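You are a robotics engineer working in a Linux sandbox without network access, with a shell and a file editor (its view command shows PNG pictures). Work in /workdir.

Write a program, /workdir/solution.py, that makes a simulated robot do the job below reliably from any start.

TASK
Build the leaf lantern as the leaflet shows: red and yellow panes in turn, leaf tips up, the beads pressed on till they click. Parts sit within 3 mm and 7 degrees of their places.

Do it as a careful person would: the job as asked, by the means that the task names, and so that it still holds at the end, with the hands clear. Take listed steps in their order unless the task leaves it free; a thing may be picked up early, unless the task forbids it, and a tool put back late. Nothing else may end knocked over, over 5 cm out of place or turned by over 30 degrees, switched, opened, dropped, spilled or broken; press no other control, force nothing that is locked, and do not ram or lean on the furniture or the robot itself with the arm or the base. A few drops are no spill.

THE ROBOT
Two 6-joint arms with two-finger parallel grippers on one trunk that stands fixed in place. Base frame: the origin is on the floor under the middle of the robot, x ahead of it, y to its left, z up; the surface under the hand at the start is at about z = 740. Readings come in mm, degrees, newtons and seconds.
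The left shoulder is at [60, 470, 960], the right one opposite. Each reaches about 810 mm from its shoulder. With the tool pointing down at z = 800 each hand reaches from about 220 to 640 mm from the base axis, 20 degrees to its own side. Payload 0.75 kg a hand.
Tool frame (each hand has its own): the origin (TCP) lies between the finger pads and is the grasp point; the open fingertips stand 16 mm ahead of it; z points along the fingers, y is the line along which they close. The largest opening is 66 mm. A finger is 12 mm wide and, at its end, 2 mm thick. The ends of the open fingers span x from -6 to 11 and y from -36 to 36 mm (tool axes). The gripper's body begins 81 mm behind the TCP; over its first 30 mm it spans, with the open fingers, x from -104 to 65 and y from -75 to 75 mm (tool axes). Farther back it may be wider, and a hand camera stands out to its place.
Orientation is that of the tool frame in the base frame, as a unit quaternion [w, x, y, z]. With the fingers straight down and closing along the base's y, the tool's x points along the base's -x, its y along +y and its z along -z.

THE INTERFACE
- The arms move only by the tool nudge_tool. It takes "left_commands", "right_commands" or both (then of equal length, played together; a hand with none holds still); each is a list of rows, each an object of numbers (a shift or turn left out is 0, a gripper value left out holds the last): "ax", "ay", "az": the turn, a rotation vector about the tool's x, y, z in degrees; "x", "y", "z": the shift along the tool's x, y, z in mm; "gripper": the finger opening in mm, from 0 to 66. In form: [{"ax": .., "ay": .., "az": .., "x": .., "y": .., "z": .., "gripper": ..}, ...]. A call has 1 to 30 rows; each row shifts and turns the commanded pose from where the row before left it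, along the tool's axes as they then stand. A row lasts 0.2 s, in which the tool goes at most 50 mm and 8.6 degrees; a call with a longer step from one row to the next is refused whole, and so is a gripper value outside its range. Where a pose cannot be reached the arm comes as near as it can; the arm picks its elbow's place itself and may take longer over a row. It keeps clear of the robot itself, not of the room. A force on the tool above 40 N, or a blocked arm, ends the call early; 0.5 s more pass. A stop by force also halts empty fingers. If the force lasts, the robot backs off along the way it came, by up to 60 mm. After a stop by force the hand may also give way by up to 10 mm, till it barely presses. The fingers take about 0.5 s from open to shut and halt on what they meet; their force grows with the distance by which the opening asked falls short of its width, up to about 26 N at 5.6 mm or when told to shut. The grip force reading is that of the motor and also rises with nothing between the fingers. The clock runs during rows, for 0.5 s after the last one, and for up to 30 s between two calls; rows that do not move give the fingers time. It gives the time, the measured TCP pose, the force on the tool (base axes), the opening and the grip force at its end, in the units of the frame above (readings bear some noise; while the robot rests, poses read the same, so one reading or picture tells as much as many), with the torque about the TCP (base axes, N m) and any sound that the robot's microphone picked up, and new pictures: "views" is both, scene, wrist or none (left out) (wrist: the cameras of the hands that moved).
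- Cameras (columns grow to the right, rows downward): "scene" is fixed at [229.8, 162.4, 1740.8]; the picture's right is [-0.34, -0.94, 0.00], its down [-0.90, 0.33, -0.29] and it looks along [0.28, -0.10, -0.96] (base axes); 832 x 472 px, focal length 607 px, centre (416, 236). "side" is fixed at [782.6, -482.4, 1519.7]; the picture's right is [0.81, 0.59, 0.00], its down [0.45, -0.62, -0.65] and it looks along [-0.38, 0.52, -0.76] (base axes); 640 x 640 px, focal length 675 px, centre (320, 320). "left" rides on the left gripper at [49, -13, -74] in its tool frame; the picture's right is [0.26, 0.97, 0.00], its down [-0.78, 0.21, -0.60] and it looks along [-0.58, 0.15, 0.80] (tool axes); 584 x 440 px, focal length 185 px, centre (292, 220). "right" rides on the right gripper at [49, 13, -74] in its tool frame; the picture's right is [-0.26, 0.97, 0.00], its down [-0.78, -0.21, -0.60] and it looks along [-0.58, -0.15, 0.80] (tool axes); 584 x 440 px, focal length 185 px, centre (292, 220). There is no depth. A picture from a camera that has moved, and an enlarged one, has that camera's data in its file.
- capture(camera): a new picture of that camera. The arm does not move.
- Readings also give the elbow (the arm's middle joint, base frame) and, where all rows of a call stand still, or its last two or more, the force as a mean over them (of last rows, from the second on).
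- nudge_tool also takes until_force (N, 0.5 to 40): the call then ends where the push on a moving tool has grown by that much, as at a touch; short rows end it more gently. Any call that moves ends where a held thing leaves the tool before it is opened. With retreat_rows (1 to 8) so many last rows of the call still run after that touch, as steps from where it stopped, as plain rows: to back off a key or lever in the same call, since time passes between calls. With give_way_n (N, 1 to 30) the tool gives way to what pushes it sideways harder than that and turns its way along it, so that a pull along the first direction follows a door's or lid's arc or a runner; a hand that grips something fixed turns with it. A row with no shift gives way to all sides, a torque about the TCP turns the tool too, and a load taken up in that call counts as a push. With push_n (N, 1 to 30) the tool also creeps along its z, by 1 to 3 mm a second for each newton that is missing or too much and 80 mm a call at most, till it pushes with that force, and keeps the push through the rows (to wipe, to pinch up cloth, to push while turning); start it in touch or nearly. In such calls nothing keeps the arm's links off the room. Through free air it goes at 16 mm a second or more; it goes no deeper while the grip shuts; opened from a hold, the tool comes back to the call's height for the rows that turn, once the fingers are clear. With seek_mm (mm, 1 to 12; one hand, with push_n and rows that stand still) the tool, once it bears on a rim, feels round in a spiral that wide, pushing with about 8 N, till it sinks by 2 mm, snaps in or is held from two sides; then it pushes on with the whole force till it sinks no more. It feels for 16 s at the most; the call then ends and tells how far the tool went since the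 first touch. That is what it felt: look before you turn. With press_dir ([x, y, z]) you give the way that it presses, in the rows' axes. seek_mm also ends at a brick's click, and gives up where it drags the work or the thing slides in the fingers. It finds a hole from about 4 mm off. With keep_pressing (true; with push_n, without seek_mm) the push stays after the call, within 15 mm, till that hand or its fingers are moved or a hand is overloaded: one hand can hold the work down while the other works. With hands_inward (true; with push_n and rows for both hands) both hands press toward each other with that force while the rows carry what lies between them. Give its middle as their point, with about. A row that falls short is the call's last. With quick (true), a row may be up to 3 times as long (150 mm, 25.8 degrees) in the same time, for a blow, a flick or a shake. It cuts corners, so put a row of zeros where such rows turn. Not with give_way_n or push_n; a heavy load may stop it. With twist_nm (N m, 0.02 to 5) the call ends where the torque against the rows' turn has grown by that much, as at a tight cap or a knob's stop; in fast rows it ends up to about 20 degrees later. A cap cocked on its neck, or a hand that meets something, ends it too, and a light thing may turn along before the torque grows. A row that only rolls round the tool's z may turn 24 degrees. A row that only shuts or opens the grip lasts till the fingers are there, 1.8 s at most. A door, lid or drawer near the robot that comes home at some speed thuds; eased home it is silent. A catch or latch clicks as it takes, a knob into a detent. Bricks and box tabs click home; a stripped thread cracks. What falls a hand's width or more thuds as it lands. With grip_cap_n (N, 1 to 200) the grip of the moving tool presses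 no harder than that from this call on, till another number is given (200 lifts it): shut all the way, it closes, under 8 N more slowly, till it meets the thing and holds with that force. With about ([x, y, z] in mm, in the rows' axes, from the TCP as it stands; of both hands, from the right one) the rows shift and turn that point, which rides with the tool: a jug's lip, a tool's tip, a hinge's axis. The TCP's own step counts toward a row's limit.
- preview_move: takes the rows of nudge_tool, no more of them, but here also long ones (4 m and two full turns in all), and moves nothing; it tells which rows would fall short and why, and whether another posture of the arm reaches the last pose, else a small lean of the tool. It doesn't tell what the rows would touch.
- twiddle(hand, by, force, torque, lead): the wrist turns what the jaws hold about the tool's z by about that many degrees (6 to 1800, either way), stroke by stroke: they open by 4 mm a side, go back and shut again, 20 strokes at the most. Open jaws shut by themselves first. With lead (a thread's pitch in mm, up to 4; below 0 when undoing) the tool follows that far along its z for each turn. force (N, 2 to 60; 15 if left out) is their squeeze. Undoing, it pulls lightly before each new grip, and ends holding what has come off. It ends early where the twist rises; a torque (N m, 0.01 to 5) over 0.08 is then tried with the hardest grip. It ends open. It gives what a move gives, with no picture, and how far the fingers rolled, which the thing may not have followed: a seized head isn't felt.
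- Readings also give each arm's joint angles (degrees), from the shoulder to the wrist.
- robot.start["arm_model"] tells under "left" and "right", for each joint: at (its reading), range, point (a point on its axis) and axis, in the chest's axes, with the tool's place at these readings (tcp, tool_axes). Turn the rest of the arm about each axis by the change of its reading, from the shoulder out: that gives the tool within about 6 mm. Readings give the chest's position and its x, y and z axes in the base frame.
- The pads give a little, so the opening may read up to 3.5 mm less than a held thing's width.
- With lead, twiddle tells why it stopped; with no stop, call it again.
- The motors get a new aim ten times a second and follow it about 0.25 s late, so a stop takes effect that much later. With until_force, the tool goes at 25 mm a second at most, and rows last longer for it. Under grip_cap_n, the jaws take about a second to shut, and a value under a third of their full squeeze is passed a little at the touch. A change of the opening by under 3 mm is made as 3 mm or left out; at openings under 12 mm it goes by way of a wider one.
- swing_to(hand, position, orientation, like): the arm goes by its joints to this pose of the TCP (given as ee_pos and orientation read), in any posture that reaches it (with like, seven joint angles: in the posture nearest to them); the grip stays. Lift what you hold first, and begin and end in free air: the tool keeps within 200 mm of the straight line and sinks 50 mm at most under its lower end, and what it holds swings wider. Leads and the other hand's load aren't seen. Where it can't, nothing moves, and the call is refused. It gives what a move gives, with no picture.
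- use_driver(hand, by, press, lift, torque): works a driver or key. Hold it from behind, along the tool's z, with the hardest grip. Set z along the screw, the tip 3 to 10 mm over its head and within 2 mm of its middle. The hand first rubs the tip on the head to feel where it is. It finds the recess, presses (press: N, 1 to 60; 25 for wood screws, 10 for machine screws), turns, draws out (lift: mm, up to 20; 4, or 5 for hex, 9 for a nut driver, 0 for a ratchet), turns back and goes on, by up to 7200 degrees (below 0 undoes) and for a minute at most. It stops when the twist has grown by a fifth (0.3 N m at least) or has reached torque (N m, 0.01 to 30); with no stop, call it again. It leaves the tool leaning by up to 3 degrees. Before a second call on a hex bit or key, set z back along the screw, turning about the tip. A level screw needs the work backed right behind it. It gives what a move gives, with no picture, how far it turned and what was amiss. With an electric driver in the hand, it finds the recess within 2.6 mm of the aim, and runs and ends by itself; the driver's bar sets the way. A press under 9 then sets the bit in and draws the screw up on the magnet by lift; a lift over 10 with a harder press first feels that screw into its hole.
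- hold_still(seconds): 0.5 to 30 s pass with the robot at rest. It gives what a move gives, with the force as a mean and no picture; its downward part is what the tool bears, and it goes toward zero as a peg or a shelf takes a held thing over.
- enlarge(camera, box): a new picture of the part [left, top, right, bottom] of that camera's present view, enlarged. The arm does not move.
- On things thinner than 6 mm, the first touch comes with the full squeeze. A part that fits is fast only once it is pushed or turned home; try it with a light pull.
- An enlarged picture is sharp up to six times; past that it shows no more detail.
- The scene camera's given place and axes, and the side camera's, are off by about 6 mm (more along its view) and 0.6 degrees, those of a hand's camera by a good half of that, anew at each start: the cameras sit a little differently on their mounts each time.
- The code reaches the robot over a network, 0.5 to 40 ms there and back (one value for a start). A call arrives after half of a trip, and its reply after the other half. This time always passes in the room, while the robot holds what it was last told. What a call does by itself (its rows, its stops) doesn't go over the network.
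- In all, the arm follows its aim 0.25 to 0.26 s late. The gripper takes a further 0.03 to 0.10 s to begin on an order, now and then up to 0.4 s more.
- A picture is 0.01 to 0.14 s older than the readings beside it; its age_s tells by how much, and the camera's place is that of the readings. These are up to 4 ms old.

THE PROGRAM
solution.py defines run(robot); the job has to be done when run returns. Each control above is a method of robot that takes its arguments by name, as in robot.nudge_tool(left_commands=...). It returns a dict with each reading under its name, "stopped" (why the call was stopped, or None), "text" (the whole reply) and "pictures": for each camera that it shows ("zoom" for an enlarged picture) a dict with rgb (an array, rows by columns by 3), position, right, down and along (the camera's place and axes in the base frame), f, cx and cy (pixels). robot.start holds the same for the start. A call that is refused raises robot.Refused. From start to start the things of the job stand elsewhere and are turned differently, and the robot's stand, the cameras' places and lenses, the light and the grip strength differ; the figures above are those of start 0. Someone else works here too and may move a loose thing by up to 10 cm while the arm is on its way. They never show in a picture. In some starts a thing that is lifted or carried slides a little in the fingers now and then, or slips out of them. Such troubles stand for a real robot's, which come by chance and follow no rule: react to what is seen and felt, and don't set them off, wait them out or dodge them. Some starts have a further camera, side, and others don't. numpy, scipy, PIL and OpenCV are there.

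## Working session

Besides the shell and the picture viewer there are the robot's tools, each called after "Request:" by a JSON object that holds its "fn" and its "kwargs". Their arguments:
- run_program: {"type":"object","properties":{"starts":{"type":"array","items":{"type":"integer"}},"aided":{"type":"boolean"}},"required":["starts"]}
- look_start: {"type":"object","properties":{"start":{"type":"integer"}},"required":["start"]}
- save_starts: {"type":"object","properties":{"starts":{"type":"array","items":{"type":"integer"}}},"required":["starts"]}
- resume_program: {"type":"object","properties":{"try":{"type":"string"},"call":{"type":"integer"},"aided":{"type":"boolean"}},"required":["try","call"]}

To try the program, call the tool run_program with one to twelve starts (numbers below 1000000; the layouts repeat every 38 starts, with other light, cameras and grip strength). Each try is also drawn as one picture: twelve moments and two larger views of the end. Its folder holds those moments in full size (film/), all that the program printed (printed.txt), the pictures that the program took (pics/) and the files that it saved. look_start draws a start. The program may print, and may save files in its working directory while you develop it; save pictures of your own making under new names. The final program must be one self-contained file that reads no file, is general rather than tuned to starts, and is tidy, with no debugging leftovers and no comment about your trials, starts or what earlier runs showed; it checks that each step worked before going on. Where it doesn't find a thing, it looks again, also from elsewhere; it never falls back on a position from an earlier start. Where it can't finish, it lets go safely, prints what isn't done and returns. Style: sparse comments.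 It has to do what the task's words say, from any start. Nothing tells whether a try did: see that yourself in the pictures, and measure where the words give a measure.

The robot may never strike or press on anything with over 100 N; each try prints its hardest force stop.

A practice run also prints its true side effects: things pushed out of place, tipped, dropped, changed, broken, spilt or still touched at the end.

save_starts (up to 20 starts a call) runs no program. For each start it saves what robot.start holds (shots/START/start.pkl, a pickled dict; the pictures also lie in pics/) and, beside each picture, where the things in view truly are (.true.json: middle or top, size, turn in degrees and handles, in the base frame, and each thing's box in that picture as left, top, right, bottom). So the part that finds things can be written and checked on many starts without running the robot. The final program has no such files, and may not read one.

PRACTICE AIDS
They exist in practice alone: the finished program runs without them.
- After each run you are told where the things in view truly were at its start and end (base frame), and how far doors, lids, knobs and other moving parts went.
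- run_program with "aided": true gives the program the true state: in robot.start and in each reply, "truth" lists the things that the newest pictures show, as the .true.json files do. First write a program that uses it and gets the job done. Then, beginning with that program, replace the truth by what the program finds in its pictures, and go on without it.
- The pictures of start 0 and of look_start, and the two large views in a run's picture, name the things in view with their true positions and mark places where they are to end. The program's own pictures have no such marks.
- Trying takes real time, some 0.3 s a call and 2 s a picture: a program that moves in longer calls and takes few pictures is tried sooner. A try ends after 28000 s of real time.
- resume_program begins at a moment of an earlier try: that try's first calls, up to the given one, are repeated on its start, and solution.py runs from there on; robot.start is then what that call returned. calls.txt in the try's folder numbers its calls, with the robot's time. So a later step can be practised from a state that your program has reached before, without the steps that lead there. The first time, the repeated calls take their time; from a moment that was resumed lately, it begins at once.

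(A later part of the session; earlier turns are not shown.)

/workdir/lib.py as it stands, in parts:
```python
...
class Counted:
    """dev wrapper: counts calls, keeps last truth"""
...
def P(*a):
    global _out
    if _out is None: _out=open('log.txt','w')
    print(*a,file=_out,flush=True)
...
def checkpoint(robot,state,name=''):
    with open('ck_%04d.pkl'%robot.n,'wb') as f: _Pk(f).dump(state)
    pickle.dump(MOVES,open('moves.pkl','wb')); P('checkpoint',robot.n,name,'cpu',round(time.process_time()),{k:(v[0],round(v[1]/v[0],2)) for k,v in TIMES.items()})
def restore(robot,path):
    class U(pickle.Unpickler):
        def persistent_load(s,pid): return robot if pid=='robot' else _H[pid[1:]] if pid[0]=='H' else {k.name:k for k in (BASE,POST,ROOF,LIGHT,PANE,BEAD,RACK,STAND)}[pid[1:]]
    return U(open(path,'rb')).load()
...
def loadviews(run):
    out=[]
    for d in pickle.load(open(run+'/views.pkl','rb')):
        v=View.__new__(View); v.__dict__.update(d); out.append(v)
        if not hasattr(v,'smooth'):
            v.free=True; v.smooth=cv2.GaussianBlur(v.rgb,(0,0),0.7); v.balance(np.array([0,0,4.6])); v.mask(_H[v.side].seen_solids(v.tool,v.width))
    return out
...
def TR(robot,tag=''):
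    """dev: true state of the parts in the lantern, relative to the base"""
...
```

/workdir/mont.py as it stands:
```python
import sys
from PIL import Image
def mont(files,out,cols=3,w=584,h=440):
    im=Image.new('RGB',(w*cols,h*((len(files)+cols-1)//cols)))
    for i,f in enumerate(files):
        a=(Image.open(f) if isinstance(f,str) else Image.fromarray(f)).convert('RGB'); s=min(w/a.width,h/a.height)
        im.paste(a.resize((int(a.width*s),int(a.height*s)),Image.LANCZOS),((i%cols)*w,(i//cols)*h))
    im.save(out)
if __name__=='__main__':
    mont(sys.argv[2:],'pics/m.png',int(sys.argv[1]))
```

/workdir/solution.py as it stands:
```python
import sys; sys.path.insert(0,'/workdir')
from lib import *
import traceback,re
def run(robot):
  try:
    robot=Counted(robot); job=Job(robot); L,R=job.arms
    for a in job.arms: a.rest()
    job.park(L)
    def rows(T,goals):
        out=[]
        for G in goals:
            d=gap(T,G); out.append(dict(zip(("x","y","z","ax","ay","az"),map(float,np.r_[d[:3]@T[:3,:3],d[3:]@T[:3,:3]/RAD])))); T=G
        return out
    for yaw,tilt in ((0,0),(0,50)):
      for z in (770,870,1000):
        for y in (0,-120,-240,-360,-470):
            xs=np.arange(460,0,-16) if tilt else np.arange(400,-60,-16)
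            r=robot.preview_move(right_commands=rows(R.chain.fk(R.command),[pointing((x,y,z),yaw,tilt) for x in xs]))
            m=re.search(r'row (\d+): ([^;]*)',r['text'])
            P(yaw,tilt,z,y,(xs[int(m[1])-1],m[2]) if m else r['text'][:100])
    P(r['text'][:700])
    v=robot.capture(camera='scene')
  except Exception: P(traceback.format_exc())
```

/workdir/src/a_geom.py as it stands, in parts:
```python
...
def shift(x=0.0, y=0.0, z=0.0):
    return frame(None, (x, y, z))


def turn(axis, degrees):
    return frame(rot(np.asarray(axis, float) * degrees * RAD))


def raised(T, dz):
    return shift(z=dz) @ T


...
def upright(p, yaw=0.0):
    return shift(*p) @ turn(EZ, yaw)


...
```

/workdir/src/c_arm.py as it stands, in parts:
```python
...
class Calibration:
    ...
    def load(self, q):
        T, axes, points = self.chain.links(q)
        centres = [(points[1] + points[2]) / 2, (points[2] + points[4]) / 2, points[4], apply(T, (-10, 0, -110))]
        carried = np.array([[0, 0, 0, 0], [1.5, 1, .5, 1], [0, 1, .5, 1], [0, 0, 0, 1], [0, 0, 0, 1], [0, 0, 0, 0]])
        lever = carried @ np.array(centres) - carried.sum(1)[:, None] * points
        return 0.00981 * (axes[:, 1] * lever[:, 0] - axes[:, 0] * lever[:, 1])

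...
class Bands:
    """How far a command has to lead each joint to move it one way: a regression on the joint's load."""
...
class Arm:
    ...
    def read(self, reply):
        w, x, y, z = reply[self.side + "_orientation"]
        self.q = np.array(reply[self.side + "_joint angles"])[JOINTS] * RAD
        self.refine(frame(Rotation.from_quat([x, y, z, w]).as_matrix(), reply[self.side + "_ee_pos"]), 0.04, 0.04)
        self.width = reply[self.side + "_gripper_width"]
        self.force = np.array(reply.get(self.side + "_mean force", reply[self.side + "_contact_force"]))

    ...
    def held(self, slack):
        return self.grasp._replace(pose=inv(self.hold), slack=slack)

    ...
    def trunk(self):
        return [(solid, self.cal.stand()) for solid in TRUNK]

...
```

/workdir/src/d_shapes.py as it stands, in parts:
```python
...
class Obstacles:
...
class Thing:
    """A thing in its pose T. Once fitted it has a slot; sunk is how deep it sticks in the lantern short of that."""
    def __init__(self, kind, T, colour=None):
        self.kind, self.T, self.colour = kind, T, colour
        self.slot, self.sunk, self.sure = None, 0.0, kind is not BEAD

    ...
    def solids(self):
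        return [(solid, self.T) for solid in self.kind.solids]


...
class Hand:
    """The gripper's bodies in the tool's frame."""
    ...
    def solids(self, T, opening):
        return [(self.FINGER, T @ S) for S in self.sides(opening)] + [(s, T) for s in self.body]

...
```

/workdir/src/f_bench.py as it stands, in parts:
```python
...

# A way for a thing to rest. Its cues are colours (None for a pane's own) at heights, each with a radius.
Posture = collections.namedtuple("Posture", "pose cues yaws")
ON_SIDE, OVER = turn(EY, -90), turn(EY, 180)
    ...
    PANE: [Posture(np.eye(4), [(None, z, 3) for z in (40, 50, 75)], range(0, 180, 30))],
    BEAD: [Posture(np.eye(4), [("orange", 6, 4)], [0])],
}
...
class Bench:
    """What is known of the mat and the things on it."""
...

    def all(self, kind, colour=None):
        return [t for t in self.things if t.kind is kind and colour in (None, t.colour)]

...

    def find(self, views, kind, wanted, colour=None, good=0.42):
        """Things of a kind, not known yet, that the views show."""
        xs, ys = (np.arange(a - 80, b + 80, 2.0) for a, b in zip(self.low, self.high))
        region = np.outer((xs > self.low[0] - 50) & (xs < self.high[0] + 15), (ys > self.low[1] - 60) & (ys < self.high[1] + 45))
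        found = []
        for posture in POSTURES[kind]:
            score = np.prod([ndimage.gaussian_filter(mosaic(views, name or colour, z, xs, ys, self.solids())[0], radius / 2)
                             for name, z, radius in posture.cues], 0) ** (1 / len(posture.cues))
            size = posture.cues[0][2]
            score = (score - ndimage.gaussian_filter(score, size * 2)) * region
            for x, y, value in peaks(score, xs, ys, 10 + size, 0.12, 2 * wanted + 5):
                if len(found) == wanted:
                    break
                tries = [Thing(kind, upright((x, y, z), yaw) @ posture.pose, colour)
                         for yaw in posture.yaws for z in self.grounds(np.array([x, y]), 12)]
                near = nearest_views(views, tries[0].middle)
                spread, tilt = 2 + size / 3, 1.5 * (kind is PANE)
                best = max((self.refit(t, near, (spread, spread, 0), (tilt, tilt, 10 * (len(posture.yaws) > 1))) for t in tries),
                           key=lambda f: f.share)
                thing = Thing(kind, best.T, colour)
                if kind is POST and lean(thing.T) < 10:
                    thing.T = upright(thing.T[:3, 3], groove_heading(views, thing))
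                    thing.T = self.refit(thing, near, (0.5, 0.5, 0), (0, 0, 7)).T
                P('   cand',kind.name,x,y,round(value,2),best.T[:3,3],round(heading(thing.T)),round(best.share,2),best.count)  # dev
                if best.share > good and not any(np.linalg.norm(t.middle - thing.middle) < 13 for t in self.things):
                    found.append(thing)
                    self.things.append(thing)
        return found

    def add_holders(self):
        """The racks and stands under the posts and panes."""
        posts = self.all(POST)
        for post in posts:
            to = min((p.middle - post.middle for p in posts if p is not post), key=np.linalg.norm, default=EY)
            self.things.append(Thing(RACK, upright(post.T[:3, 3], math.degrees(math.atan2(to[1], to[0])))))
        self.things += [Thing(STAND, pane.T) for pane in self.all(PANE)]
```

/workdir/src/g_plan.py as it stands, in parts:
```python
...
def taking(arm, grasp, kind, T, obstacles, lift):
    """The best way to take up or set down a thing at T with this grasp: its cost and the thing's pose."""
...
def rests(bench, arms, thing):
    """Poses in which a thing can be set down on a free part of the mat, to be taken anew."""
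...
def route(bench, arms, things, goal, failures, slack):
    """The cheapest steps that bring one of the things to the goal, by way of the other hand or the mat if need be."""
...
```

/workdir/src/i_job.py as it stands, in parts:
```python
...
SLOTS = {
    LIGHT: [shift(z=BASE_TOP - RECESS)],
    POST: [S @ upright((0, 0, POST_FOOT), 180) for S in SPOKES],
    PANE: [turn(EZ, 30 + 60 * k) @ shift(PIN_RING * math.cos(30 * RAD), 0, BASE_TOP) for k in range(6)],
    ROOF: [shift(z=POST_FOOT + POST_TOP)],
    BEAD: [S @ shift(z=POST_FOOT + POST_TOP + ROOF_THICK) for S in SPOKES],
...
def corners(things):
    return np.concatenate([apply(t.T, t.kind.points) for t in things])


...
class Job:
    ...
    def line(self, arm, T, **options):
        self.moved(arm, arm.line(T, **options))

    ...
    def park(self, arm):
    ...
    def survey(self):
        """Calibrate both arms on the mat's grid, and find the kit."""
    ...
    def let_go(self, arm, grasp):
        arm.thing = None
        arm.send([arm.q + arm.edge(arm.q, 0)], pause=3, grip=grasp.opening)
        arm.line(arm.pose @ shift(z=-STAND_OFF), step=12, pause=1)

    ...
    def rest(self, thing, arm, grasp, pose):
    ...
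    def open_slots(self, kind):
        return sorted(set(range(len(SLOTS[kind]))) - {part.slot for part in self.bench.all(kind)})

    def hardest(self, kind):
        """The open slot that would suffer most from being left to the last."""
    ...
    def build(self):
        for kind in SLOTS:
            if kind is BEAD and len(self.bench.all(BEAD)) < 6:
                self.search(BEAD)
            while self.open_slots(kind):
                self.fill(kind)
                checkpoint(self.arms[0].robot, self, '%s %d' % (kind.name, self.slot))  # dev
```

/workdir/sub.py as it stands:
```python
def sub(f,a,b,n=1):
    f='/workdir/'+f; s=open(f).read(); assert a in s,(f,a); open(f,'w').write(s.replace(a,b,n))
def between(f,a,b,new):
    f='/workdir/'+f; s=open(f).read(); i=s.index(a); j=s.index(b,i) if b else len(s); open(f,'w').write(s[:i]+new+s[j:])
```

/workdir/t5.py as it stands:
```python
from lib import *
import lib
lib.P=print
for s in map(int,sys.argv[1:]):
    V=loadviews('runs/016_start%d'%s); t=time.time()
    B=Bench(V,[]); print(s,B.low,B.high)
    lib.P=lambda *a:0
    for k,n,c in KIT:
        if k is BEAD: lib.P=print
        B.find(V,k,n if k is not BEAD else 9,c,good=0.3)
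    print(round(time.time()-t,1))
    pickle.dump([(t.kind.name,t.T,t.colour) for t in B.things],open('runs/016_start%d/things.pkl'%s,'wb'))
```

```bash
cd /workdir; python3 - <<'E'
from sub import *
sub('src/f_bench.py','''each with a radius.
Posture = collections.namedtuple("Posture", "pose cues yaws")''','''each with a radius;
# good is the share of its outline that has to show.
Posture = collections.namedtuple("Posture", "pose cues yaws good", defaults=[0.42])''')
sub('src/f_bench.py','[("orange", 6, 4)], [0])','[("orange", 6, 4)], [0], 0.33)')
sub('src/f_bench.py','colour=None, good=0.42):','colour=None):')
sub('src/f_bench.py','best.share > good and','best.share > posture.good and')
sub('t5.py',',good=0.3','')
E
cat > t6.py <<'E'
# offline planning check over base positions
from lib import *
class FakeRobot: n=0
def setup(s,dx,dy):
    L,R,truth=restore(FakeRobot(),'runs/016_start%d/ck_0036.pkl'%s)
    for a in (L,R): a.hand=Hand(a.side); a.bands=Bands(); a.grasp=None; a.cal.x[12:14]+=(-dx,-dy)
    B=Bench(loadviews('runs/016_start%d'%s),L.trunk()); K={k.name:k for k in (BASE,POST,ROOF,LIGHT,PANE,BEAD)}
    B.things=[Thing(K[n],T,c) for n,T,c in pickle.load(open('runs/016_start%d/things.pkl'%s,'rb'))]
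    for p in B.all(POST): p.T=upright(p.T[:3,3],90)
    B.add_holders(); job=Job.__new__(Job); job.arms=(L,R); job.bench=B; job.base=B.all(BASE)[0]; job.failures=collections.Counter()
    return job
def brief(steps): return '>'.join('%s%s%d'%(st.arm.side[0].upper(),'e' if st.grasp.width>50 else '',round(math.degrees(math.asin(-np.clip((st.T@st.grasp.pose)[2,0],-1,1))))) for st in steps if st.verb=='take' )
def sim(s,dx,dy,flip=0):
    job=setup(s,dx,dy); B=job.bench; out=[]
    if flip:
        for i,b in enumerate(B.all(BEAD)): b.T=shift(*b.middle)@(OVER if i%2 else turn(EZ,i*50)@ON_SIDE)@shift(z=-BEAD_HIGH/2)
    for kind in SLOTS:
        t0=time.time(); th0=0
        while job.open_slots(kind) and [t for t in B.all(kind) if t.slot is None]:
            t1=time.time(); k=job.hardest(kind); th0+=time.time()-t1; G=job.base.T@SLOTS[kind][k]
            loose=[t for t in B.all(kind,('red','yellow')[k%2] if kind is PANE else None) if t.slot is None]
            for slack in (0,1,2):
                r=route(B,job.arms,loose,G,job.failures,slack)
                if r: break
            if r is None: out.append('%s%d:NONE'%(kind.name[:4],k)); loose[0].T=G; loose[0].slot=k; continue
            th,steps,c=r; th.T=G; th.slot=k
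            out.append('%s%d:'%(kind.name[:4],k)+brief(steps)+'=%.0f'%c+'!'*slack)
        out.append('(%.0f/%.0fs)'%(th0,time.time()-t0))
    print(np.round(job.base.T[:2,3]-job.arms[0].cal.x[12:14]),' '.join(out),flush=True)
if __name__=='__main__':
    for a in sys.argv[1:]: sim(*map(int,a.split(',')))
E
python3 t5.py 4 7 8 11 15 16 >/dev/null; (time python3 t6.py 4,0,0 4,50,0 8,0,0,1) 2>&1 & (python3 t6.py 15,0,0,1 16,0,0 4,50,50 2>&1); wait
```

```text
[483.  90.] tea 0:L0=0 (0/0s) post5:L15=1 post0:L15=1 post4:L15=1 post1:L0=0 post2:L0=0 post3:L0=0 (1/3s) pane4:R42=5 pane5:R62>L67=11 pane3:Re28=5 pane0:Le50=7 pane1:R52=6 pane2:R42=5 (4/8s) roof0:L0=1 (0/0s) bead5:L15=2 bead4:R30=3 bead0:R0>L15=8 bead3:R30=3 bead1:R0>L0=7 (13/19s)
[487. 193.] tea 0:L0=0 (0/0s) post5:L0=0 post2:L0=0 post0:L0=0 post1:L0=0 post4:L0=0 post3:L0=0 (1/3s) pane4:L15=2 pane5:Le28=6 pane1:R62>L67=11 pane2:L30=4 pane3:Re49=7 pane0:R62>L67=11 (2/7s) roof0:L0=0 (0/0s) bead5:R0>L-30=12 bead4:R-30=6 bead3:R15>R-30=13 bead1:R-30>L-30=17 bead0:R60>L-30=17 (13/31s)
[533.  90.] tea 0:L15=1 (0/0s) post5:L30=2 post0:L15=1 post4:L30=2 post3:L15=1 post1:L0=0 post2:L15=1 (3/5s) pane5:R52>L69=12 pane4:R42=6 pane3:Re40=6 pane2:R52=6 pane0:R62>L67=11 pane1:Re40>Le54>Re67>Le70>R43=31!! (8/12s) roof0:L15=1 (0/0s) bead5:L30=3 bead0:R0>L30=9 bead4:R30=4 bead3:R30=3 bead1:R0>L0=7 (12/19s)
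[527.  40.] tea 0:L15=3!! (0/1s) post5:L42=3 post0:L30=2 post4:L30=2 post3:L15=1 post1:L15=1 post2:L15=1 (3/4s) pane5:R42>L69=12 pane4:R42=4 pane1:R52=6 pane2:R42=5 pane3:Re28=5 pane0:Re60=9 (10/12s) roof0:L30=2 (0/0s) bead5:R45=4 bead0:L30=3 bead4:R30=3 bead3:R30=3 bead1:R60=6 bead2:R30=4 (13/18s)
[533. 140.] tea 0:L0=0 (0/0s) post5:L30=2 post0:L15=1 post4:L15=1 post1:L0=0 post2:L0=0 post3:L0=0 (1/3s) pane4:Le40=6 pane5:R42>L54>R64>L69=22 pane3:Re40>Le54>Re64=20 pane0:R62>L67=11 pane2:R62>L67=11 pane1:NONE (3/9s) roof0:L15=1 (0/0s) bead5:L30=3 bead4:R45=5 bead0:R0>L15=8 bead3:R45=5 bead2:R0>L0=7 (11/15s)
[540. -11.] tea 0:L30=2 (0/0s) post5:L52=4 post0:L42=2 post1:L15=1 post4:L42=3 post2:L15=1 post3:L42=3 (2/3s) pane5:R0>L65>Re43=18 pane3:Re13=4 pane1:R42=6 pane0:Re50=8 pane2:R30=3 pane4:R30=3 (9/15s) roof0:L30=2 (0/0s) bead0:R-45=7 bead5:R-45=7 bead1:R0>R-30=12 bead2:R-30>R-30=16 bead4:R-30>R-30=16 bead3:R-30>R60=17 (12/22s)

real	1m50.585s
user	1m49.615s
sys	0m0.303s
```

```bash
cd /workdir; python3 - <<'E'
from sub import *
sub('src/d_shapes.py','self.kind, self.T, self.colour = kind, T, colour','self.kind, self.T, self.origin, self.colour = kind, T, T, colour')
open('src/i_job.py','a').write('''
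    def put_down(self, arm):
        thing, grasp = arm.thing, arm.held(2)
        obstacles = Obstacles(self.bench.fixed + self.bench.solids(thing))
        for T in [thing.origin, *rests(self.bench, self.arms, thing)]:
            if found := taking(arm, grasp, thing.kind, T, obstacles, 15):
                return self.rest(thing, arm, grasp, found[1])
        self.line(arm, raised(arm.pose, -corners([thing])[:, 2].min()), step=8, free=False, until_force=12)
        self.let_go(arm, grasp)

    def finish(self):
        """Empty both hands and take them clear of the work."""
        for arm in sorted(self.arms, key=lambda arm: not arm.thing) * 2:
            try:
                if arm.thing:
                    self.put_down(arm)
                if not arm.parked:
                    self.park(arm)
            except Trouble as trouble:
                print("While clearing the hands, %s." % trouble)

    def undone(self):
        counts = {kind: len(self.open_slots(kind) if self.bench else SLOTS[kind]) for kind in SLOTS}
        return ", ".join("%d x %s" % (count, kind.name) for kind, count in counts.items() if count)
''')
open('src/z_main.py','w').write('''

def run(robot):
    robot = Counted(robot)  # dev
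    job = Job(robot)
    try:
        job.survey()
        checkpoint(robot, job, 'survey')  # dev
        job.build()
    except (Trouble, Defeat, robot.Refused) as problem:
        print("Stopped: %s." % problem)
        P("Stopped: %s." % problem)  # dev
    job.finish()
    TR(robot, 'end'); checkpoint(robot, job, 'end')  # dev
    print("Not fitted: %s." % job.undone() if job.undone() else "The lantern is built.")
''')
open('build.py','w').write('''import glob,sys,re,shutil,os
mode=sys.argv[1] if len(sys.argv)>1 else ''
if mode=='dev':
    s="import sys; sys.path.insert(0,'/workdir')\\nfrom lib import *\\n"+open('src/z_main.py').read()
    s=s.replace('def run(robot):','def run0(robot):')+"""
def run(robot):
    import traceback
    try: run0(robot)
    except Exception: P(traceback.format_exc()); print('CRASH',traceback.format_exc()[-300:])
"""
else:
    s=''.join(l for f in sorted(glob.glob('src/[a-z]_*.py')) for l in open(f) if not l.rstrip().endswith('# dev'))
open('solution.py','w').write(s); compile(s,'solution.py','exec'); print(len(s.splitlines()),'lines')
''')
E
python3 build.py; python3 -m pyflakes solution.py 2>&1 | head; python3 build.py dev
```

```text
1995 lines
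python3.13: No module named pyflakes
22 lines
```

Request:
{"fn": "run_program", "kwargs": {"starts": [42,47,54,45], "aided": true}}

```text
start 42: the program ran to its end; ended at 727 s after 651 calls; force stops 0; side effects: none; picture: runs/023_start42/film.png
truly, at the start (base frame, mm): lantern base middle [482.0, 90.0, 763.0], turned -90.0 degrees; electric tea light middle [312.0, 194.0, 768.0], turned -86.0 degrees; grooved post middle [492.0, 370.0, 809.0], turned -90.0 degrees; grooved post middle [492.0, 315.0, 809.0], turned -90.0 degrees; grooved post middle [492.0, 260.0, 809.0], turned -90.0 degrees; grooved post middle [572.0, 370.0, 809.0], turned -90.0 degrees; grooved post middle [572.0, 315.0, 809.0], turned -90.0 degrees; grooved post middle [572.0, 260.0, 809.0], turned -90.0 degrees; red leaf pane middle [463.0, -55.0, 793.0], turned -90.0 degrees; yellow leaf pane middle [568.0, -55.0, 793.0], turned -90.0 degrees; red leaf pane middle [463.0, -140.0, 793.0], turned -90.0 degrees; yellow leaf pane middle [568.0, -140.0, 793.0], turned -90.0 degrees; red leaf pane middle [463.0, -225.0, 793.0], turned -90.0 degrees; yellow leaf pane middle [568.0, -225.0, 793.0], turned -90.0 degrees; lantern roof middle [377.0, 310.0, 764.0], turned -90.0 degrees; wooden bead middle [358.0, -69.0, 757.0], turned 126.0 degrees
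truly, at the end (base frame, mm): lantern base middle [482.0, 90.0, 763.0], turned -90.0 degrees; electric tea light middle [482.0, 90.0, 791.0], turned -86.0 degrees; grooved post middle [482.0, 152.0, 824.0], turned -150.0 degrees; grooved post middle [429.0, 58.0, 824.0], turned -149.0 degrees; grooved post middle [429.0, 120.0, 824.0], turned -89.0 degrees; grooved post middle [537.0, 59.0, 824.0], turned -149.0 degrees; grooved post middle [536.0, 121.0, 824.0], turned -90.0 degrees; grooved post middle [483.0, 28.0, 824.0], turned -89.0 degrees; red leaf pane middle [509.0, 136.0, 822.0], turned 150.0 degrees; yellow leaf pane middle [456.0, 136.0, 822.0], turned -149.0 degrees; red leaf pane middle [429.0, 89.0, 822.0], turned -90.0 degrees; yellow leaf pane middle [456.0, 43.0, 822.0], turned -28.0 degrees; red leaf pane middle [510.0, 44.0, 822.0], turned -150.0 degrees; yellow leaf pane middle [536.0, 90.0, 822.0], turned -90.0 degrees; lantern roof middle [377.0, 310.0, 764.0], turned -90.0 degrees; wooden bead middle [358.0, -69.0, 757.0], turned 126.0 degrees
Stopped: the hands have no way to fit a pane.
Not fitted: 1 x pane, 1 x roof, 6 x bead.

start 47: the program ran to its end; ended at 963 s after 763 calls; force stops 0; side effects: none; picture: runs/023_start47/film.png
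truly, at the start (base frame, mm): lantern base middle [432.0, 40.0, 763.0], turned -90.0 degrees; electric tea light middle [282.0, 116.0, 768.0], turned 119.0 degrees; grooved post middle [442.0, 320.0, 809.0], turned -90.0 degrees; grooved post middle [442.0, 265.0, 809.0], turned -90.0 degrees; grooved post middle [442.0, 210.0, 809.0], turned -90.0 degrees; grooved post middle [522.0, 320.0, 809.0], turned -90.0 degrees; grooved post middle [522.0, 265.0, 809.0], turned -90.0 degrees; grooved post middle [522.0, 210.0, 809.0], turned -90.0 degrees; red leaf pane middle [413.0, -105.0, 793.0], turned -90.0 degrees; yellow leaf pane middle [518.0, -105.0, 793.0], turned -90.0 degrees; red leaf pane middle [413.0, -190.0, 793.0], turned -90.0 degrees; yellow leaf pane middle [518.0, -190.0, 793.0], turned -90.0 degrees; red leaf pane middle [413.0, -275.0, 793.0], turned -90.0 degrees; yellow leaf pane middle [518.0, -275.0, 793.0], turned -90.0 degrees; lantern roof middle [327.0, 260.0, 764.0], turned -90.0 degrees; wooden bead middle [457.0, -169.0, 757.0], turned -44.0 degrees
truly, at the end (base frame, mm): lantern base middle [434.0, 40.0, 763.0], turned -93.0 degrees; electric tea light middle [434.0, 40.0, 791.0], turned 130.0 degrees; grooved post middle [378.0, 12.0, 824.0], turned -153.0 degrees; grooved post middle [382.0, 75.0, 824.0], turned -93.0 degrees; grooved post middle [490.0, 68.0, 824.0], turned -93.0 degrees; grooved post middle [438.0, 102.0, 824.0], turned -154.0 degrees; grooved post middle [486.0, 6.0, 824.0], turned -153.0 degrees; grooved post middle [430.0, -22.0, 824.0], turned -93.0 degrees; red leaf pane middle [458.0, -8.0, 822.0], turned -153.0 degrees; yellow leaf pane middle [410.0, 89.0, 822.0], turned -154.0 degrees; red leaf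 pane middle [380.0, 44.0, 822.0], turned -94.0 degrees; yellow leaf pane middle [405.0, -5.0, 822.0], turned -33.0 degrees; red leaf pane middle [464.0, 84.0, 822.0], turned 146.0 degrees; yellow leaf pane middle [488.0, 37.0, 822.0], turned -93.0 degrees; lantern roof middle [325.0, 259.0, 764.0], turned -90.0 degrees; wooden bead middle [457.0, -169.0, 757.0], turned -44.0 degrees
Stopped: a base was not found.
Not fitted: 1 x roof, 6 x bead.

start 54: the program ran to its end; ended at 1009 s after 785 calls; force stops 0; side effects: none; picture: runs/023_start54/film.png
truly, at the start (base frame, mm): lantern base middle [532.0, 40.0, 763.0], turned -90.0 degrees; electric tea light middle [547.0, 163.0, 768.0], turned -98.0 degrees; grooved post middle [542.0, 320.0, 809.0], turned -90.0 degrees; grooved post middle [542.0, 265.0, 809.0], turned -90.0 degrees; grooved post middle [542.0, 210.0, 809.0], turned -90.0 degrees; grooved post middle [622.0, 320.0, 809.0], turned -90.0 degrees; grooved post middle [622.0, 265.0, 809.0], turned -90.0 degrees; grooved post middle [622.0, 210.0, 809.0], turned -90.0 degrees; red leaf pane middle [513.0, -105.0, 793.0], turned -90.0 degrees; yellow leaf pane middle [618.0, -105.0, 793.0], turned -90.0 degrees; red leaf pane middle [513.0, -190.0, 793.0], turned -90.0 degrees; yellow leaf pane middle [618.0, -190.0, 793.0], turned -90.0 degrees; red leaf pane middle [513.0, -275.0, 793.0], turned -90.0 degrees; yellow leaf pane middle [618.0, -275.0, 793.0], turned -90.0 degrees; lantern roof middle [427.0, 260.0, 764.0], turned -90.0 degrees; wooden bead middle [349.0, -144.0, 757.0], turned 58.0 degrees
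truly, at the end (base frame, mm): lantern base middle [532.0, 40.0, 763.0], turned -90.0 degrees; electric tea light middle [531.0, 40.0, 791.0], turned 158.0 degrees; grooved post middle [586.0, 9.0, 824.0], turned -30.0 degrees; grooved post middle [478.0, 9.0, 824.0], turned -150.0 degrees; grooved post middle [532.0, 102.0, 824.0], turned -150.0 degrees; grooved post middle [586.0, 71.0, 824.0], turned -90.0 degrees; grooved post middle [532.0, -22.0, 824.0], turned -89.0 degrees; grooved post middle [478.0, 71.0, 824.0], turned -90.0 degrees; red leaf pane middle [559.0, 87.0, 822.0], turned -30.0 degrees; yellow leaf pane middle [506.0, -6.0, 822.0], turned -30.0 degrees; red leaf pane middle [478.0, 40.0, 822.0], turned -90.0 degrees; yellow leaf pane middle [505.0, 87.0, 822.0], turned -150.0 degrees; red leaf pane middle [559.0, -6.0, 822.0], turned -150.0 degrees; yellow leaf pane middle [586.0, 40.0, 822.0], turned -91.0 degrees; lantern roof middle [426.0, 261.0, 764.0], turned -150.0 degrees; wooden bead middle [349.0, -144.0, 757.0], turned 58.0 degrees
Stopped: a base was not found.
Not fitted: 1 x roof, 6 x bead.

start 45: the program ran to its end; ended at 973 s after 788 calls; force stops 0; side effects: none; picture: runs/023_start45/film.png
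truly, at the start (base frame, mm): lantern base middle [482.0, 90.0, 763.0], turned -90.0 degrees; electric tea light middle [341.0, 177.0, 768.0], turned -138.0 degrees; grooved post middle [492.0, 370.0, 809.0], turned -90.0 degrees; grooved post middle [492.0, 315.0, 809.0], turned -90.0 degrees; grooved post middle [492.0, 260.0, 809.0], turned -90.0 degrees; grooved post middle [572.0, 370.0, 809.0], turned -90.0 degrees; grooved post middle [572.0, 315.0, 809.0], turned -90.0 degrees; grooved post middle [572.0, 260.0, 809.0], turned -90.0 degrees; red leaf pane middle [463.0, -55.0, 793.0], turned -90.0 degrees; yellow leaf pane middle [568.0, -55.0, 793.0], turned -90.0 degrees; red leaf pane middle [463.0, -140.0, 793.0], turned -90.0 degrees; yellow leaf pane middle [568.0, -140.0, 793.0], turned -90.0 degrees; red leaf pane middle [463.0, -225.0, 793.0], turned -90.0 degrees; yellow leaf pane middle [568.0, -225.0, 793.0], turned -90.0 degrees; lantern roof middle [330.0, 343.0, 764.0], turned -89.0 degrees; wooden bead middle [323.0, -315.0, 748.0], turned 18.0 degrees
truly, at the end (base frame, mm): lantern base middle [480.0, 92.0, 763.0], turned -90.0 degrees; electric tea light middle [480.0, 92.0, 791.0], turned -140.0 degrees; grooved post middle [480.0, 154.0, 824.0], turned -150.0 degrees; grooved post middle [426.0, 61.0, 824.0], turned -150.0 degrees; grooved post middle [426.0, 123.0, 824.0], turned -91.0 degrees; grooved post middle [533.0, 61.0, 824.0], turned -152.0 degrees; grooved post middle [534.0, 123.0, 824.0], turned -90.0 degrees; grooved post middle [479.0, 30.0, 824.0], turned -90.0 degrees; red leaf pane middle [507.0, 138.0, 822.0], turned 150.0 degrees; yellow leaf pane middle [453.0, 139.0, 822.0], turned -151.0 degrees; red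 leaf pane middle [426.0, 92.0, 822.0], turned -90.0 degrees; yellow leaf pane middle [452.0, 46.0, 822.0], turned -30.0 degrees; red leaf pane middle [506.0, 45.0, 822.0], turned -150.0 degrees; yellow leaf pane middle [534.0, 92.0, 822.0], turned -91.0 degrees; lantern roof middle [330.0, 344.0, 764.0], turned -89.0 degrees; wooden bead middle [323.0, -315.0, 748.0], turned 18.0 degrees
Stopped: a base was not found.
Not fitted: 1 x roof, 6 x bead.
```

```bash
cd /workdir; for s in 42 47 54 45; do echo == $s; grep -E '^(tea|post|pane|roof|bead) |TROUBLE|!!|Stopped|search|MAT|mat\?|  check' runs/023_start$s/log.txt | grep -v '^checkpoint' | cut -c1-190 | awk 'NR>19' | head -48; done
```

```text
== 42
  check [ 0.02 -0.09  0.88  0.06  0.08  0.01] 0.67 0.7 109
post 3 from [480.18 325.34   1.  ] 0.1 [('take', 'l', ((0, 0, 85), 30, 0), 0), ('fit', 'l', ((0, 0, 85), 30, 0), 0)]
post 3 from [481.14 324.83  22.38] 0.1 [('fit', 'l', ((0, 0, 85), 30, 0), 1)]
  check [ 0.53 -0.22 -0.17  0.02  0.    0.37] 0.71 0.71 110
pane 4 from [ 450.05 -214.87    0.03] 4.6 [('take', 'r', ((0, 0, 76), 90, 42), 0), ('fit', 'r', ((0, 0, 76), 90, 42), 0)]
pane 4 from [ 448.81 -216.01   18.11] 3.0 [('fit', 'r', ((0, 0, 76), 90, 42), 1)]
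  check [-0.55  0.37  0.87  1.04  0.64 -0.72] 0.86 0.88 96
pane 5 from [ 555.2  -214.96    0.03] 10.8 [('take', 'r', ((0, -16, 40), 90, 62), 0), ('offer', 'r', ((0, -16, 40), 90, 62), 0), ('take', 'l', ((0, 0, 76), 90, 30), 0), ('fit', 'l', ((0, 0, 
pane 5 from [ 553.9 -217.9   19.9] 8.9 [('offer', 'r', ((0, -16, 40), 90, 62), 1), ('take', 'l', ((0, 0, 76), 90, 30), 0), ('fit', 'l', ((0, 0, 76), 90, 30), 0)]
pane 5 from [324.19 -14.07 194.65] 2.4 [('fit', 'l', ((0, 0, 76), 90, 30), 1)]
  check [-0.92 -0.12  1.05 -0.4   1.12 -0.08] 0.8 0.84 96
pane 3 from [ 555.08 -129.88    0.04] 4.8 [('take', 'r', ((0, 0, 77), 0, 30), 0), ('fit', 'r', ((0, 0, 77), 0, 30), 0)]
pane 3 from [ 555.51 -129.95   19.85] 4.2 [('fit', 'r', ((0, 0, 77), 0, 30), 1)]
  check [-1.03 -1.09  2.03 -0.53  0.39  0.1 ] 0.8 0.77 108
pane 0 from [449.92 -44.74   0.03] 7.0 [('take', 'l', ((0, 0, 77), 0, 52), 0), ('fit', 'l', ((0, 0, 77), 0, 52), 0)]
pane 0 from [449.44 -44.98  20.44] 5.7 [('fit', 'l', ((0, 0, 77), 0, 52), 1)]
  check [ 0.46  0.57  1.31  1.04 -0.48  0.22] 0.84 0.86 96
pane 1 from [555.27 -44.66   0.03] 6.2 [('take', 'r', ((0, -14, 74), 90, 52), 0), ('fit', 'r', ((0, -14, 74), 90, 52), 0)]
pane 1 from [556.74 -45.22  22.22] 4.4 [('fit', 'r', ((0, -14, 74), 90, 52), 1)]
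  check [-0.44  0.83  1.1   1.22  0.75  0.29] 0.86 0.89 96
pane 2 from [ 449.98 -129.76    0.03] 4.6 [('take', 'r', ((0, 13, 78), 90, 42), 0), ('fit', 'r', ((0, 13, 78), 90, 42), 0)]
pane 2 from [ 450.82 -131.35   22.51] 3.4 [('fit', 'r', ((0, 13, 78), 90, 42), 1)]
  check [-4.01 -2.32 -1.95 -0.01  0.86  1.06] 0.56 0.93 93
  check [-3.88 -2.26 -1.9   0.13  0.59  1.12] 0.41 0.65 200
  check [-3.7  -2.25 -1.84  0.14  0.46  1.04] 0.31 0.59 276
  TROUBLE the pane is not home
pane 2 from [412.88  98.31  27.09] 1.0 [('take', 'l', ((0, 0, 76), 90, 0), 0), ('fit', 'l', ((0, 0, 76), 90, 0), 0)]
pane 2 from [416.25 100.4  138.8 ] 0.4 [('fit', 'l', ((0, 0, 76), 90, 0), 1)]
  check [ 0.  0.  0. -0. -0.  0.] 0.0 0.0 0
  check [ 3.37  4.04  1.01 -0.2  -0.3   1.03] 0.04 0.47 49
  check [  2.42   4.63 -11.78  -0.61  -0.77   1.05] 0.12 0.55 79
  TROUBLE the pane is not home
Stopped: the hands have no way to fit a pane.
== 47
  check [-0.02  0.49  0.07  0.02 -0.02  0.11] 0.69 0.69 110
post 2 from [430.37 275.35   1.  ] 0.2 [('take', 'l', ((0, 0, 85), 90, 0), 0), ('fit', 'l', ((0, 0, 85), 90, 0), 0)]
post 2 from [429.66 275.23  21.3 ] 0.1 [('fit', 'l', ((0, 0, 85), 90, 0), 1)]
  check [ 0.35  0.17 -0.76 -0.09 -0.14  0.61] 0.72 0.71 110
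pane 5 from [ 505.03 -264.83    0.04] 4.8 [('take', 'r', ((0, 0, 76), 90, 42), 0), ('fit', 'r', ((0, 0, 76), 90, 42), 0)]
pane 5 from [ 504.12 -267.73   15.61] 3.4 [('fit', 'r', ((0, 0, 76), 90, 42), 1)]
  check [-0.89 -0.28  0.91 -0.06  1.14  0.52] 0.84 0.85 96
pane 4 from [400.66 -94.48   0.02] 3.1 [('take', 'r', ((0, 0, 76), 90, 30), 0), ('fit', 'r', ((0, 0, 76), 90, 30), 0)]
pane 4 from [399.69 -94.64  18.19] 2.1 [('fit', 'r', ((0, 0, 76), 90, 30), 1)]
  check [0.04 0.39 0.34 1.15 0.14 0.21] 0.93 0.92 96
pane 3 from [ 504.88 -179.77    0.04] 3.8 [('take', 'r', ((0, 0, 77), 0, 15), 0), ('fit', 'r', ((0, 0, 77), 0, 15), 0)]
pane 3 from [ 504.93 -180.5    20.18] 3.7 [('fit', 'r', ((0, 0, 77), 0, 15), 1)]
  check [ 0.15  0.06 -4.39  0.04 -0.06 -0.42] 0.72 0.63 96
pane 0 from [ 400.4  -264.88    0.02] 6.1 [('take', 'r', ((0, 0, 77), 0, 42), 0), ('fit', 'r', ((0, 0, 77), 0, 42), 0)]
pane 0 from [ 400.92 -264.94   20.25] 5.3 [('fit', 'r', ((0, 0, 77), 0, 42), 1)]
  check [-0.47 -0.15  1.02 -0.36  0.25  0.64] 0.83 0.8 108
pane 1 from [504.92 -94.63   0.03] 4.3 [('take', 'r', ((0, 13, 78), 90, 42), 0), ('fit', 'r', ((0, 13, 78), 90, 42), 0)]
pane 1 from [506.52 -96.71  20.5 ] 2.9 [('fit', 'r', ((0, 13, 78), 90, 42), 1)]
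  check [-0.85  0.37  1.27  0.96  0.6  -0.9 ] 0.87 0.87 96
pane 2 from [ 399.9  -179.57    0.03] 2.4 [('take', 'r', ((0, 0, 76), 90, 15), 0), ('fit', 'r', ((0, 0, 76), 90, 15), 0)]
pane 2 from [ 401.38 -180.93   20.27] 1.7 [('fit', 'r', ((0, 0, 76), 90, 15), 1)]
  check [-1.67 -0.29  1.35  0.29  0.96  0.74] 0.89 0.87 95
roof 0 from [315.15 270.3    0.  ] 0.5 [('take', 'l', ((0, 0, 26.5), 45, 0), 0), ('fit', 'l', ((0, 0, 26.5), 45, 0), 0)]
roof 0 from [315.52 270.11  15.57] 0.4 [('fit', 'l', ((0, 0, 26.5), 45, 0), 1)]
  TROUBLE the base is not where it was
  search base ['base']
  search base ['base']
  search base ['base']
  search base ['base']
  search base ['base']
  search base ['base']
  search base ['base']
  search base ['base']
  search base ['base']
  search base ['base']
  search base ['base']
  search base ['base']
  search base ['base']
Stopped: a base was not found.
== 54
post 2 from [610.78 222.66  20.38] 0.4 [('fit', 'l', ((0, 0, 85), 90, 15), 1)]
  check [ 0.07 -0.21 -0.25  0.13  0.04  0.09] 0.67 0.67 108
pane 5 from [ 605.74 -265.06    0.02] 12.4 [('take', 'r', ((0, -16, 40), 90, 42), 0), ('offer', 'r', ((0, -16, 40), 90, 42), 0), ('take', 'l', ((0, -14, 74), 90, 62), 0), ('fit', 'l', ((0, -
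pane 5 from [ 604.84 -266.47   17.64] 11.0 [('offer', 'r', ((0, -16, 40), 90, 42), 1), ('take', 'l', ((0, -14, 74), 90, 62), 0), ('fit', 'l', ((0, -14, 74), 90, 62), 0)]
pane 5 from [334.56  -4.4  199.49] 5.4 [('fit', 'l', ((0, -14, 74), 90, 62), 1)]
  check [-0.6  -0.85  1.21 -0.38  1.01 -0.46] 0.77 0.78 99
pane 4 from [ 500.29 -264.88    0.02] 4.3 [('take', 'r', ((0, 13, 78), 90, 42), 0), ('fit', 'r', ((0, 13, 78), 90, 42), 0)]
pane 4 from [ 500.72 -267.82   18.81] 2.9 [('fit', 'r', ((0, 13, 78), 90, 42), 1)]
  check [-0.98  1.94  1.81  1.05  0.69 -0.25] 0.87 0.87 96
pane 1 from [ 605.65 -179.72    0.03] 5.7 [('take', 'r', ((0, 13, 78), 90, 52), 0), ('fit', 'r', ((0, 13, 78), 90, 52), 0)]
pane 1 from [ 605.48 -182.62   20.6 ] 3.9 [('fit', 'r', ((0, 13, 78), 90, 52), 1)]
  check [-0.91  0.93  1.22  0.93  0.64  0.  ] 0.86 0.86 96
pane 2 from [ 500.19 -179.7     0.02] 4.6 [('take', 'r', ((0, 13, 78), 90, 42), 0), ('fit', 'r', ((0, 13, 78), 90, 42), 0)]
pane 2 from [ 501.44 -181.46   19.69] 3.2 [('fit', 'r', ((0, 13, 78), 90, 42), 1)]
  check [-0.7  -0.29  0.9  -0.04  1.13  0.12] 0.83 0.87 96
pane 3 from [605.08 -94.74   0.05] 5.2 [('take', 'r', ((0, 0, 77), 0, 30), 0), ('fit', 'r', ((0, 0, 77), 0, 30), 0)]
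pane 3 from [605.   -94.73  20.05] 4.5 [('fit', 'r', ((0, 0, 77), 0, 30), 1)]
  check [ 0.21  1.13 -1.86  0.99 -0.74 -0.31] 0.8 0.81 108
pane 0 from [500.15 -94.65   0.02] 9.2 [('take', 'r', ((0, 0, 77), 0, 62), 0), ('fit', 'r', ((0, 0, 77), 0, 62), 0)]
pane 0 from [499.33 -95.17  19.46] 7.3 [('fit', 'r', ((0, 0, 77), 0, 62), 1)]
  check [-0.69  0.55  0.6  -0.09  0.11 -0.11] 0.71 0.72 62
roof 0 from [415.28 270.26   0.  ] 1.5 [('take', 'l', ((0, 0, 26.5), 45, 30), 0), ('fit', 'l', ((0, 0, 26.5), 45, 30), 0)]
roof 0 from [415.89 271.64  14.22] 0.6 [('fit', 'l', ((0, 0, 26.5), 45, 30), 1)]
  TROUBLE the base is not where it was
  search base ['base']
  search base ['base']
  search base ['base']
  search base ['base']
  search base ['base']
  search base ['base']
  search base ['base']
  search base ['base']
  search base ['base']
  search base ['base']
  search base ['base']
  search base ['base']
  search base ['base']
Stopped: a base was not found.
== 45
  check [-0.11  0.2  -0.04  0.19  0.16  0.51] 0.66 0.67 109
post 3 from [480.26 325.43   1.  ] 0.1 [('take', 'l', ((0, 0, 85), 30, 0), 0), ('fit', 'l', ((0, 0, 85), 30, 0), 0)]
post 3 from [481.48 325.61  21.86] 0.1 [('fit', 'l', ((0, 0, 85), 30, 0), 1)]
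  check [ 0.27 -0.32 -1.22  0.16  0.19  1.36] 0.68 0.67 109
pane 4 from [ 449.81 -214.81    0.04] 4.6 [('take', 'r', ((0, 0, 76), 90, 42), 0), ('fit', 'r', ((0, 0, 76), 90, 42), 0)]
pane 4 from [ 447.74 -219.04   17.67] 3.0 [('fit', 'r', ((0, 0, 76), 90, 42), 1)]
  check [-1.07  1.04  1.36  1.12  0.72 -0.09] 0.85 0.87 96
pane 5 from [ 554.94 -214.93    0.04] 10.7 [('take', 'r', ((0, -16, 40), 90, 62), 0), ('offer', 'r', ((0, -16, 40), 90, 62), 0), ('take', 'l', ((0, 0, 76), 90, 30), 0), ('fit', 'l', ((0, 0, 
pane 5 from [ 555.17 -216.76   18.98] 8.6 [('offer', 'r', ((0, -16, 40), 90, 62), 1), ('take', 'l', ((0, 0, 76), 90, 30), 0), ('fit', 'l', ((0, 0, 76), 90, 30), 0)]
pane 5 from [326.8  -12.41 199.98] 2.3 [('fit', 'l', ((0, 0, 76), 90, 30), 1)]
  check [-0.49  0.36  0.97 -0.4   1.02 -0.13] 0.82 0.88 96
pane 3 from [ 555.13 -129.82    0.03] 4.9 [('take', 'r', ((0, 0, 77), 0, 30), 0), ('fit', 'r', ((0, 0, 77), 0, 30), 0)]
pane 3 from [ 554.64 -128.96   19.98] 4.5 [('fit', 'r', ((0, 0, 77), 0, 30), 1)]
  check [-1.04 -0.62  1.8  -0.59  0.44  0.3 ] 0.8 0.77 108
pane 0 from [449.92 -44.69   0.03] 6.4 [('take', 'l', ((0, 0, 77), 0, 42), 0), ('fit', 'l', ((0, 0, 77), 0, 42), 0)]
pane 0 from [449.52 -46.52  22.33] 5.2 [('fit', 'l', ((0, 0, 77), 0, 42), 1)]
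  check [ 0.77  0.51  1.32  0.76 -0.49  0.5 ] 0.82 0.88 101
pane 1 from [555.49 -44.52   0.02] 6.4 [('take', 'r', ((0, -14, 74), 90, 52), 0), ('fit', 'r', ((0, -14, 74), 90, 52), 0)]
pane 1 from [555.61 -45.96  19.98] 4.7 [('fit', 'r', ((0, -14, 74), 90, 52), 1)]
  check [-0.9   1.12  1.26  0.86  0.6  -0.44] 0.84 0.87 96
pane 2 from [ 449.85 -129.76    0.03] 4.8 [('take', 'r', ((0, 0, 76), 90, 42), 0), ('fit', 'r', ((0, 0, 76), 90, 42), 0)]
pane 2 from [ 450.85 -129.71   21.03] 3.3 [('fit', 'r', ((0, 0, 76), 90, 42), 1)]
  check [ 0.72 -0.14 -0.27  0.05 -0.86 -0.34] 0.84 0.84 96
roof 0 from [318.32 353.47   0.  ] 0.5 [('take', 'l', ((0, 0, 26.5), 45, 0), 0), ('fit', 'l', ((0, 0, 26.5), 45, 0), 0)]
roof 0 from [321.08 350.41  16.26] 0.3 [('fit', 'l', ((0, 0, 26.5), 45, 0), 1)]
  TROUBLE the base is not where it was
  search base ['base']
  search base ['base']
  search base ['base']
  search base ['base']
  search base ['base']
  search base ['base']
  search base ['base']
  search base ['base']
  search base ['base']
  search base ['base']
  search base ['base']
  search base ['base']
  search base ['base']
Stopped: a base was not found.
```

```bash
cd /workdir; grep -n -A22 '^roof 0' runs/023_start47/log.txt | cut -c1-170 | head -40; grep -n -B32 -m1 'TROUBLE' runs/023_start42/log.txt | cut -c1-170; ls runs/023_start47/show/*nolan*jpg runs/023_start54/show/*nolan*jpg
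```

```text
483:roof 0 from [315.15 270.3    0.  ] 0.5 [('take', 'l', ((0, 0, 26.5), 45, 0), 0), ('fit', 'l', ((0, 0, 26.5), 45, 0), 0)]
484-  locate roof [-0.14  0.04  0.26 -0.13 -0.11 -0.03] 0.95 246 True
485-    #135
486-  locate roof [-0.02  0.04  0.19  0.03  0.02  0.03] 0.94 227 True
487-    #136
488-  grip left 24.4 1.16 [-1.06 -0.1   0.36  0.38 -0.24  0.  ]
489-  hold roof [-0.85 -0.29  0.15  0.32  0.2   0.05] 0.91 0.91 193 2
490-    #137
491:roof 0 from [315.52 270.11  15.57] 0.4 [('fit', 'l', ((0, 0, 26.5), 45, 0), 1)]
492-  lantern [ 0.  0.  0. -0.  0.  0.] 0.0 0 True
493-    #138
494-  hold roof [-0.03  0.02  0.16  0.02  0.15 -0.  ] 0.84 0.84 193 2
495-    #139
496-   T  base 433,40/-91/0 | pa@120 r53 z29 t0 | pa@180 r54 z29 t0 | pa@240 r54 z29 t0 | pa@299 r54 z29 t0 | pa@359 r53 z29 t0 | pa@60 r53 z29 t0 | po@150 r62 z16 t0 | p
497-  lantern [ 0.  0.  0. -0.  0. -0.] 0.0 0 True
498-    #140
499-  hold roof [ 0.   -0.01  0.01  0.01  0.    0.  ] 0.85 0.84 192 2
500-    #141
501-   T  base 433,40/-91/0 | pa@120 r53 z29 t0 | pa@180 r54 z29 t0 | pa@240 r54 z29 t0 | pa@299 r54 z29 t0 | pa@359 r53 z29 t0 | pa@60 r53 z29 t0 | po@150 r62 z16 t0 | p
502-  hover [-0.1  -0.35 16.9  -0.41 -0.12  0.05] 0.92
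503-  probe [-0.31  0.63  4.75  0.09  0.18  0.08] [ 2.9 -1.6  1.7]
504-  lantern [ 5.83 -2.6  -0.    0.    0.   -8.52] 0.36 42 True
505-    #142
506-  hold roof [ 0.09 -0.04 -0.17 -0.04 -0.11  0.02] 0.84 0.84 189 2
507-    #143
508-   T  base 433,40/-91/0 | pa@120 r53 z29 t0 | pa@180 r54 z29 t0 | pa@240 r54 z29 t0 | pa@299 r54 z29 t0 | pa@359 r53 z29 t0 | pa@60 r53 z29 t0 | po@150 r62 z16 t0 | p
509-  seen [-6.08  3.41  5.34 -0.04 -0.06  8.64]
510-  lantern [ 0.  0.  0.  0. -0. -0.] 0.0 0 True
511-    #144
512-  hold roof [-0.09  0.04  0.17  0.06 -0.01 -0.02] 0.87 0.87 194 2
513-    #145
496-  watch [-0.78 -0.47  0.63  0.01 -0.01  0.27] 0.65 672
497-  hold pane [ 0.34  0.06  1.06  0.21 -1.23 -0.45] 0.74 0.74 359 3
498-    #141
499-   T  base 482,90/-90/0 | pa@0 r54 z29 t0 | pa@120 r53 z29 t0 | pa@179 r55 z146 t1 | pa@241 r54 z29 t0 | pa@301 r54 z29 t0 | pa@60 r53 z29 t0 | po@150 r61 z16 t0 | po
500-  lantern [-0.24  0.15  0.06 -0.    0.   -0.19] 0.63 602 True
501-    #142
502-  watch [-1.09 -0.5   1.    0.01  0.01  0.53] 0.67 488
503-  hold pane [ 1.69  0.06  1.02 -0.02  0.12  0.03] 0.68 0.68 361 3
504-    #143
505-   T  base 482,90/-90/0 | pa@0 r54 z29 t0 | pa@120 r53 z29 t0 | pa@181 r54 z121 t0 | pa@241 r54 z29 t0 | pa@301 r54 z29 t0 | pa@60 r53 z29 t0 | po@150 r61 z16 t0 | po
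506-  hover [ 0.41  0.37 94.96  0.13 -0.07  0.23] 1.63
507-  probe [-0.23  0.94 84.44  0.05 -0.19  0.23] [4.6 6.2 0.2]
508-  lantern [ 0.16  0.21  0.04 -0.01  0.    0.16] 0.63 487 True
509-    #144
510-  watch [-3.57 -0.54  2.76 -0.03 -0.    0.35] 0.62 374
511-  hold pane [ 1.6   0.19  0.29  0.2  -0.22  0.07] 0.66 0.67 343 3
512-    #145
513-   T  base 482,90/-90/0 | pa@0 r54 z29 t0 | pa@120 r54 z29 t1 | pa@178 r54 z116 t0 | pa@241 r54 z29 t0 | pa@301 r54 z29 t0 | pa@60 r53 z29 t0 | po@150 r62 z16 t1 | po
514-  seen [-0.93 -0.05 83.11  0.17 -0.31 -0.15]
515-  home [ 1.75 -0.26 23.64 -0.22 -0.19 -0.52] [-0.1  1.8  1.8] 24
516-  watch [-2.89 -0.7   3.47  0.02 -0.   -0.03] 0.76 296
517-  check [-4.01 -2.32 -1.95 -0.01  0.86  1.06] 0.56 0.93 93
518-   T  base 482,90/-90/0 | pa@0 r54 z29 t0 | pa@120 r53 z29 t0 | pa@181 r54 z29 t0 | pa@241 r54 z29 t0 | pa@301 r54 z29 t0 | pa@60 r53 z29 t0 | po@150 r62 z16 t0 | po@
519-    #146
520-  watch [ 1.38 -1.11  0.41  0.01  0.   -0.33] 0.69 195
521-  check [-3.88 -2.26 -1.9   0.13  0.59  1.12] 0.41 0.65 200
522-   T  base 482,90/-90/0 | pa@0 r54 z29 t0 | pa@120 r53 z29 t0 | pa@181 r54 z29 t0 | pa@241 r54 z29 t0 | pa@301 r54 z29 t0 | pa@60 r53 z29 t0 | po@150 r62 z16 t0 | po@
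523-    #147
524-  watch [-1.12 -1.74  3.04 -0.01  0.01  0.71] 0.78 185
525-  check [-3.7  -2.25 -1.84  0.14  0.46  1.04] 0.31 0.59 276
526-   T  base 482,90/-90/0 | pa@0 r54 z29 t0 | pa@120 r53 z29 t0 | pa@181 r54 z29 t0 | pa@241 r54 z29 t0 | pa@301 r54 z29 t0 | pa@60 r53 z29 t0 | po@150 r62 z16 t0 | po@
527-    #148
528:  TROUBLE the pane is not home
runs/023_start47/show/158_nolantern_base.jpg
runs/023_start54/show/164_nolantern_base.jpg
```

```bash
cd /workdir; python3 mont.py 3 runs/023_start42/show/14[1356]_*.jpg runs/023_start42/show/14[78]_*.jpg runs/023_start47/show/13[8]_*.jpg runs/023_start47/show/14[2]_*.jpg runs/023_start47/show/158_*.jpg
```

```text
(no output)
```

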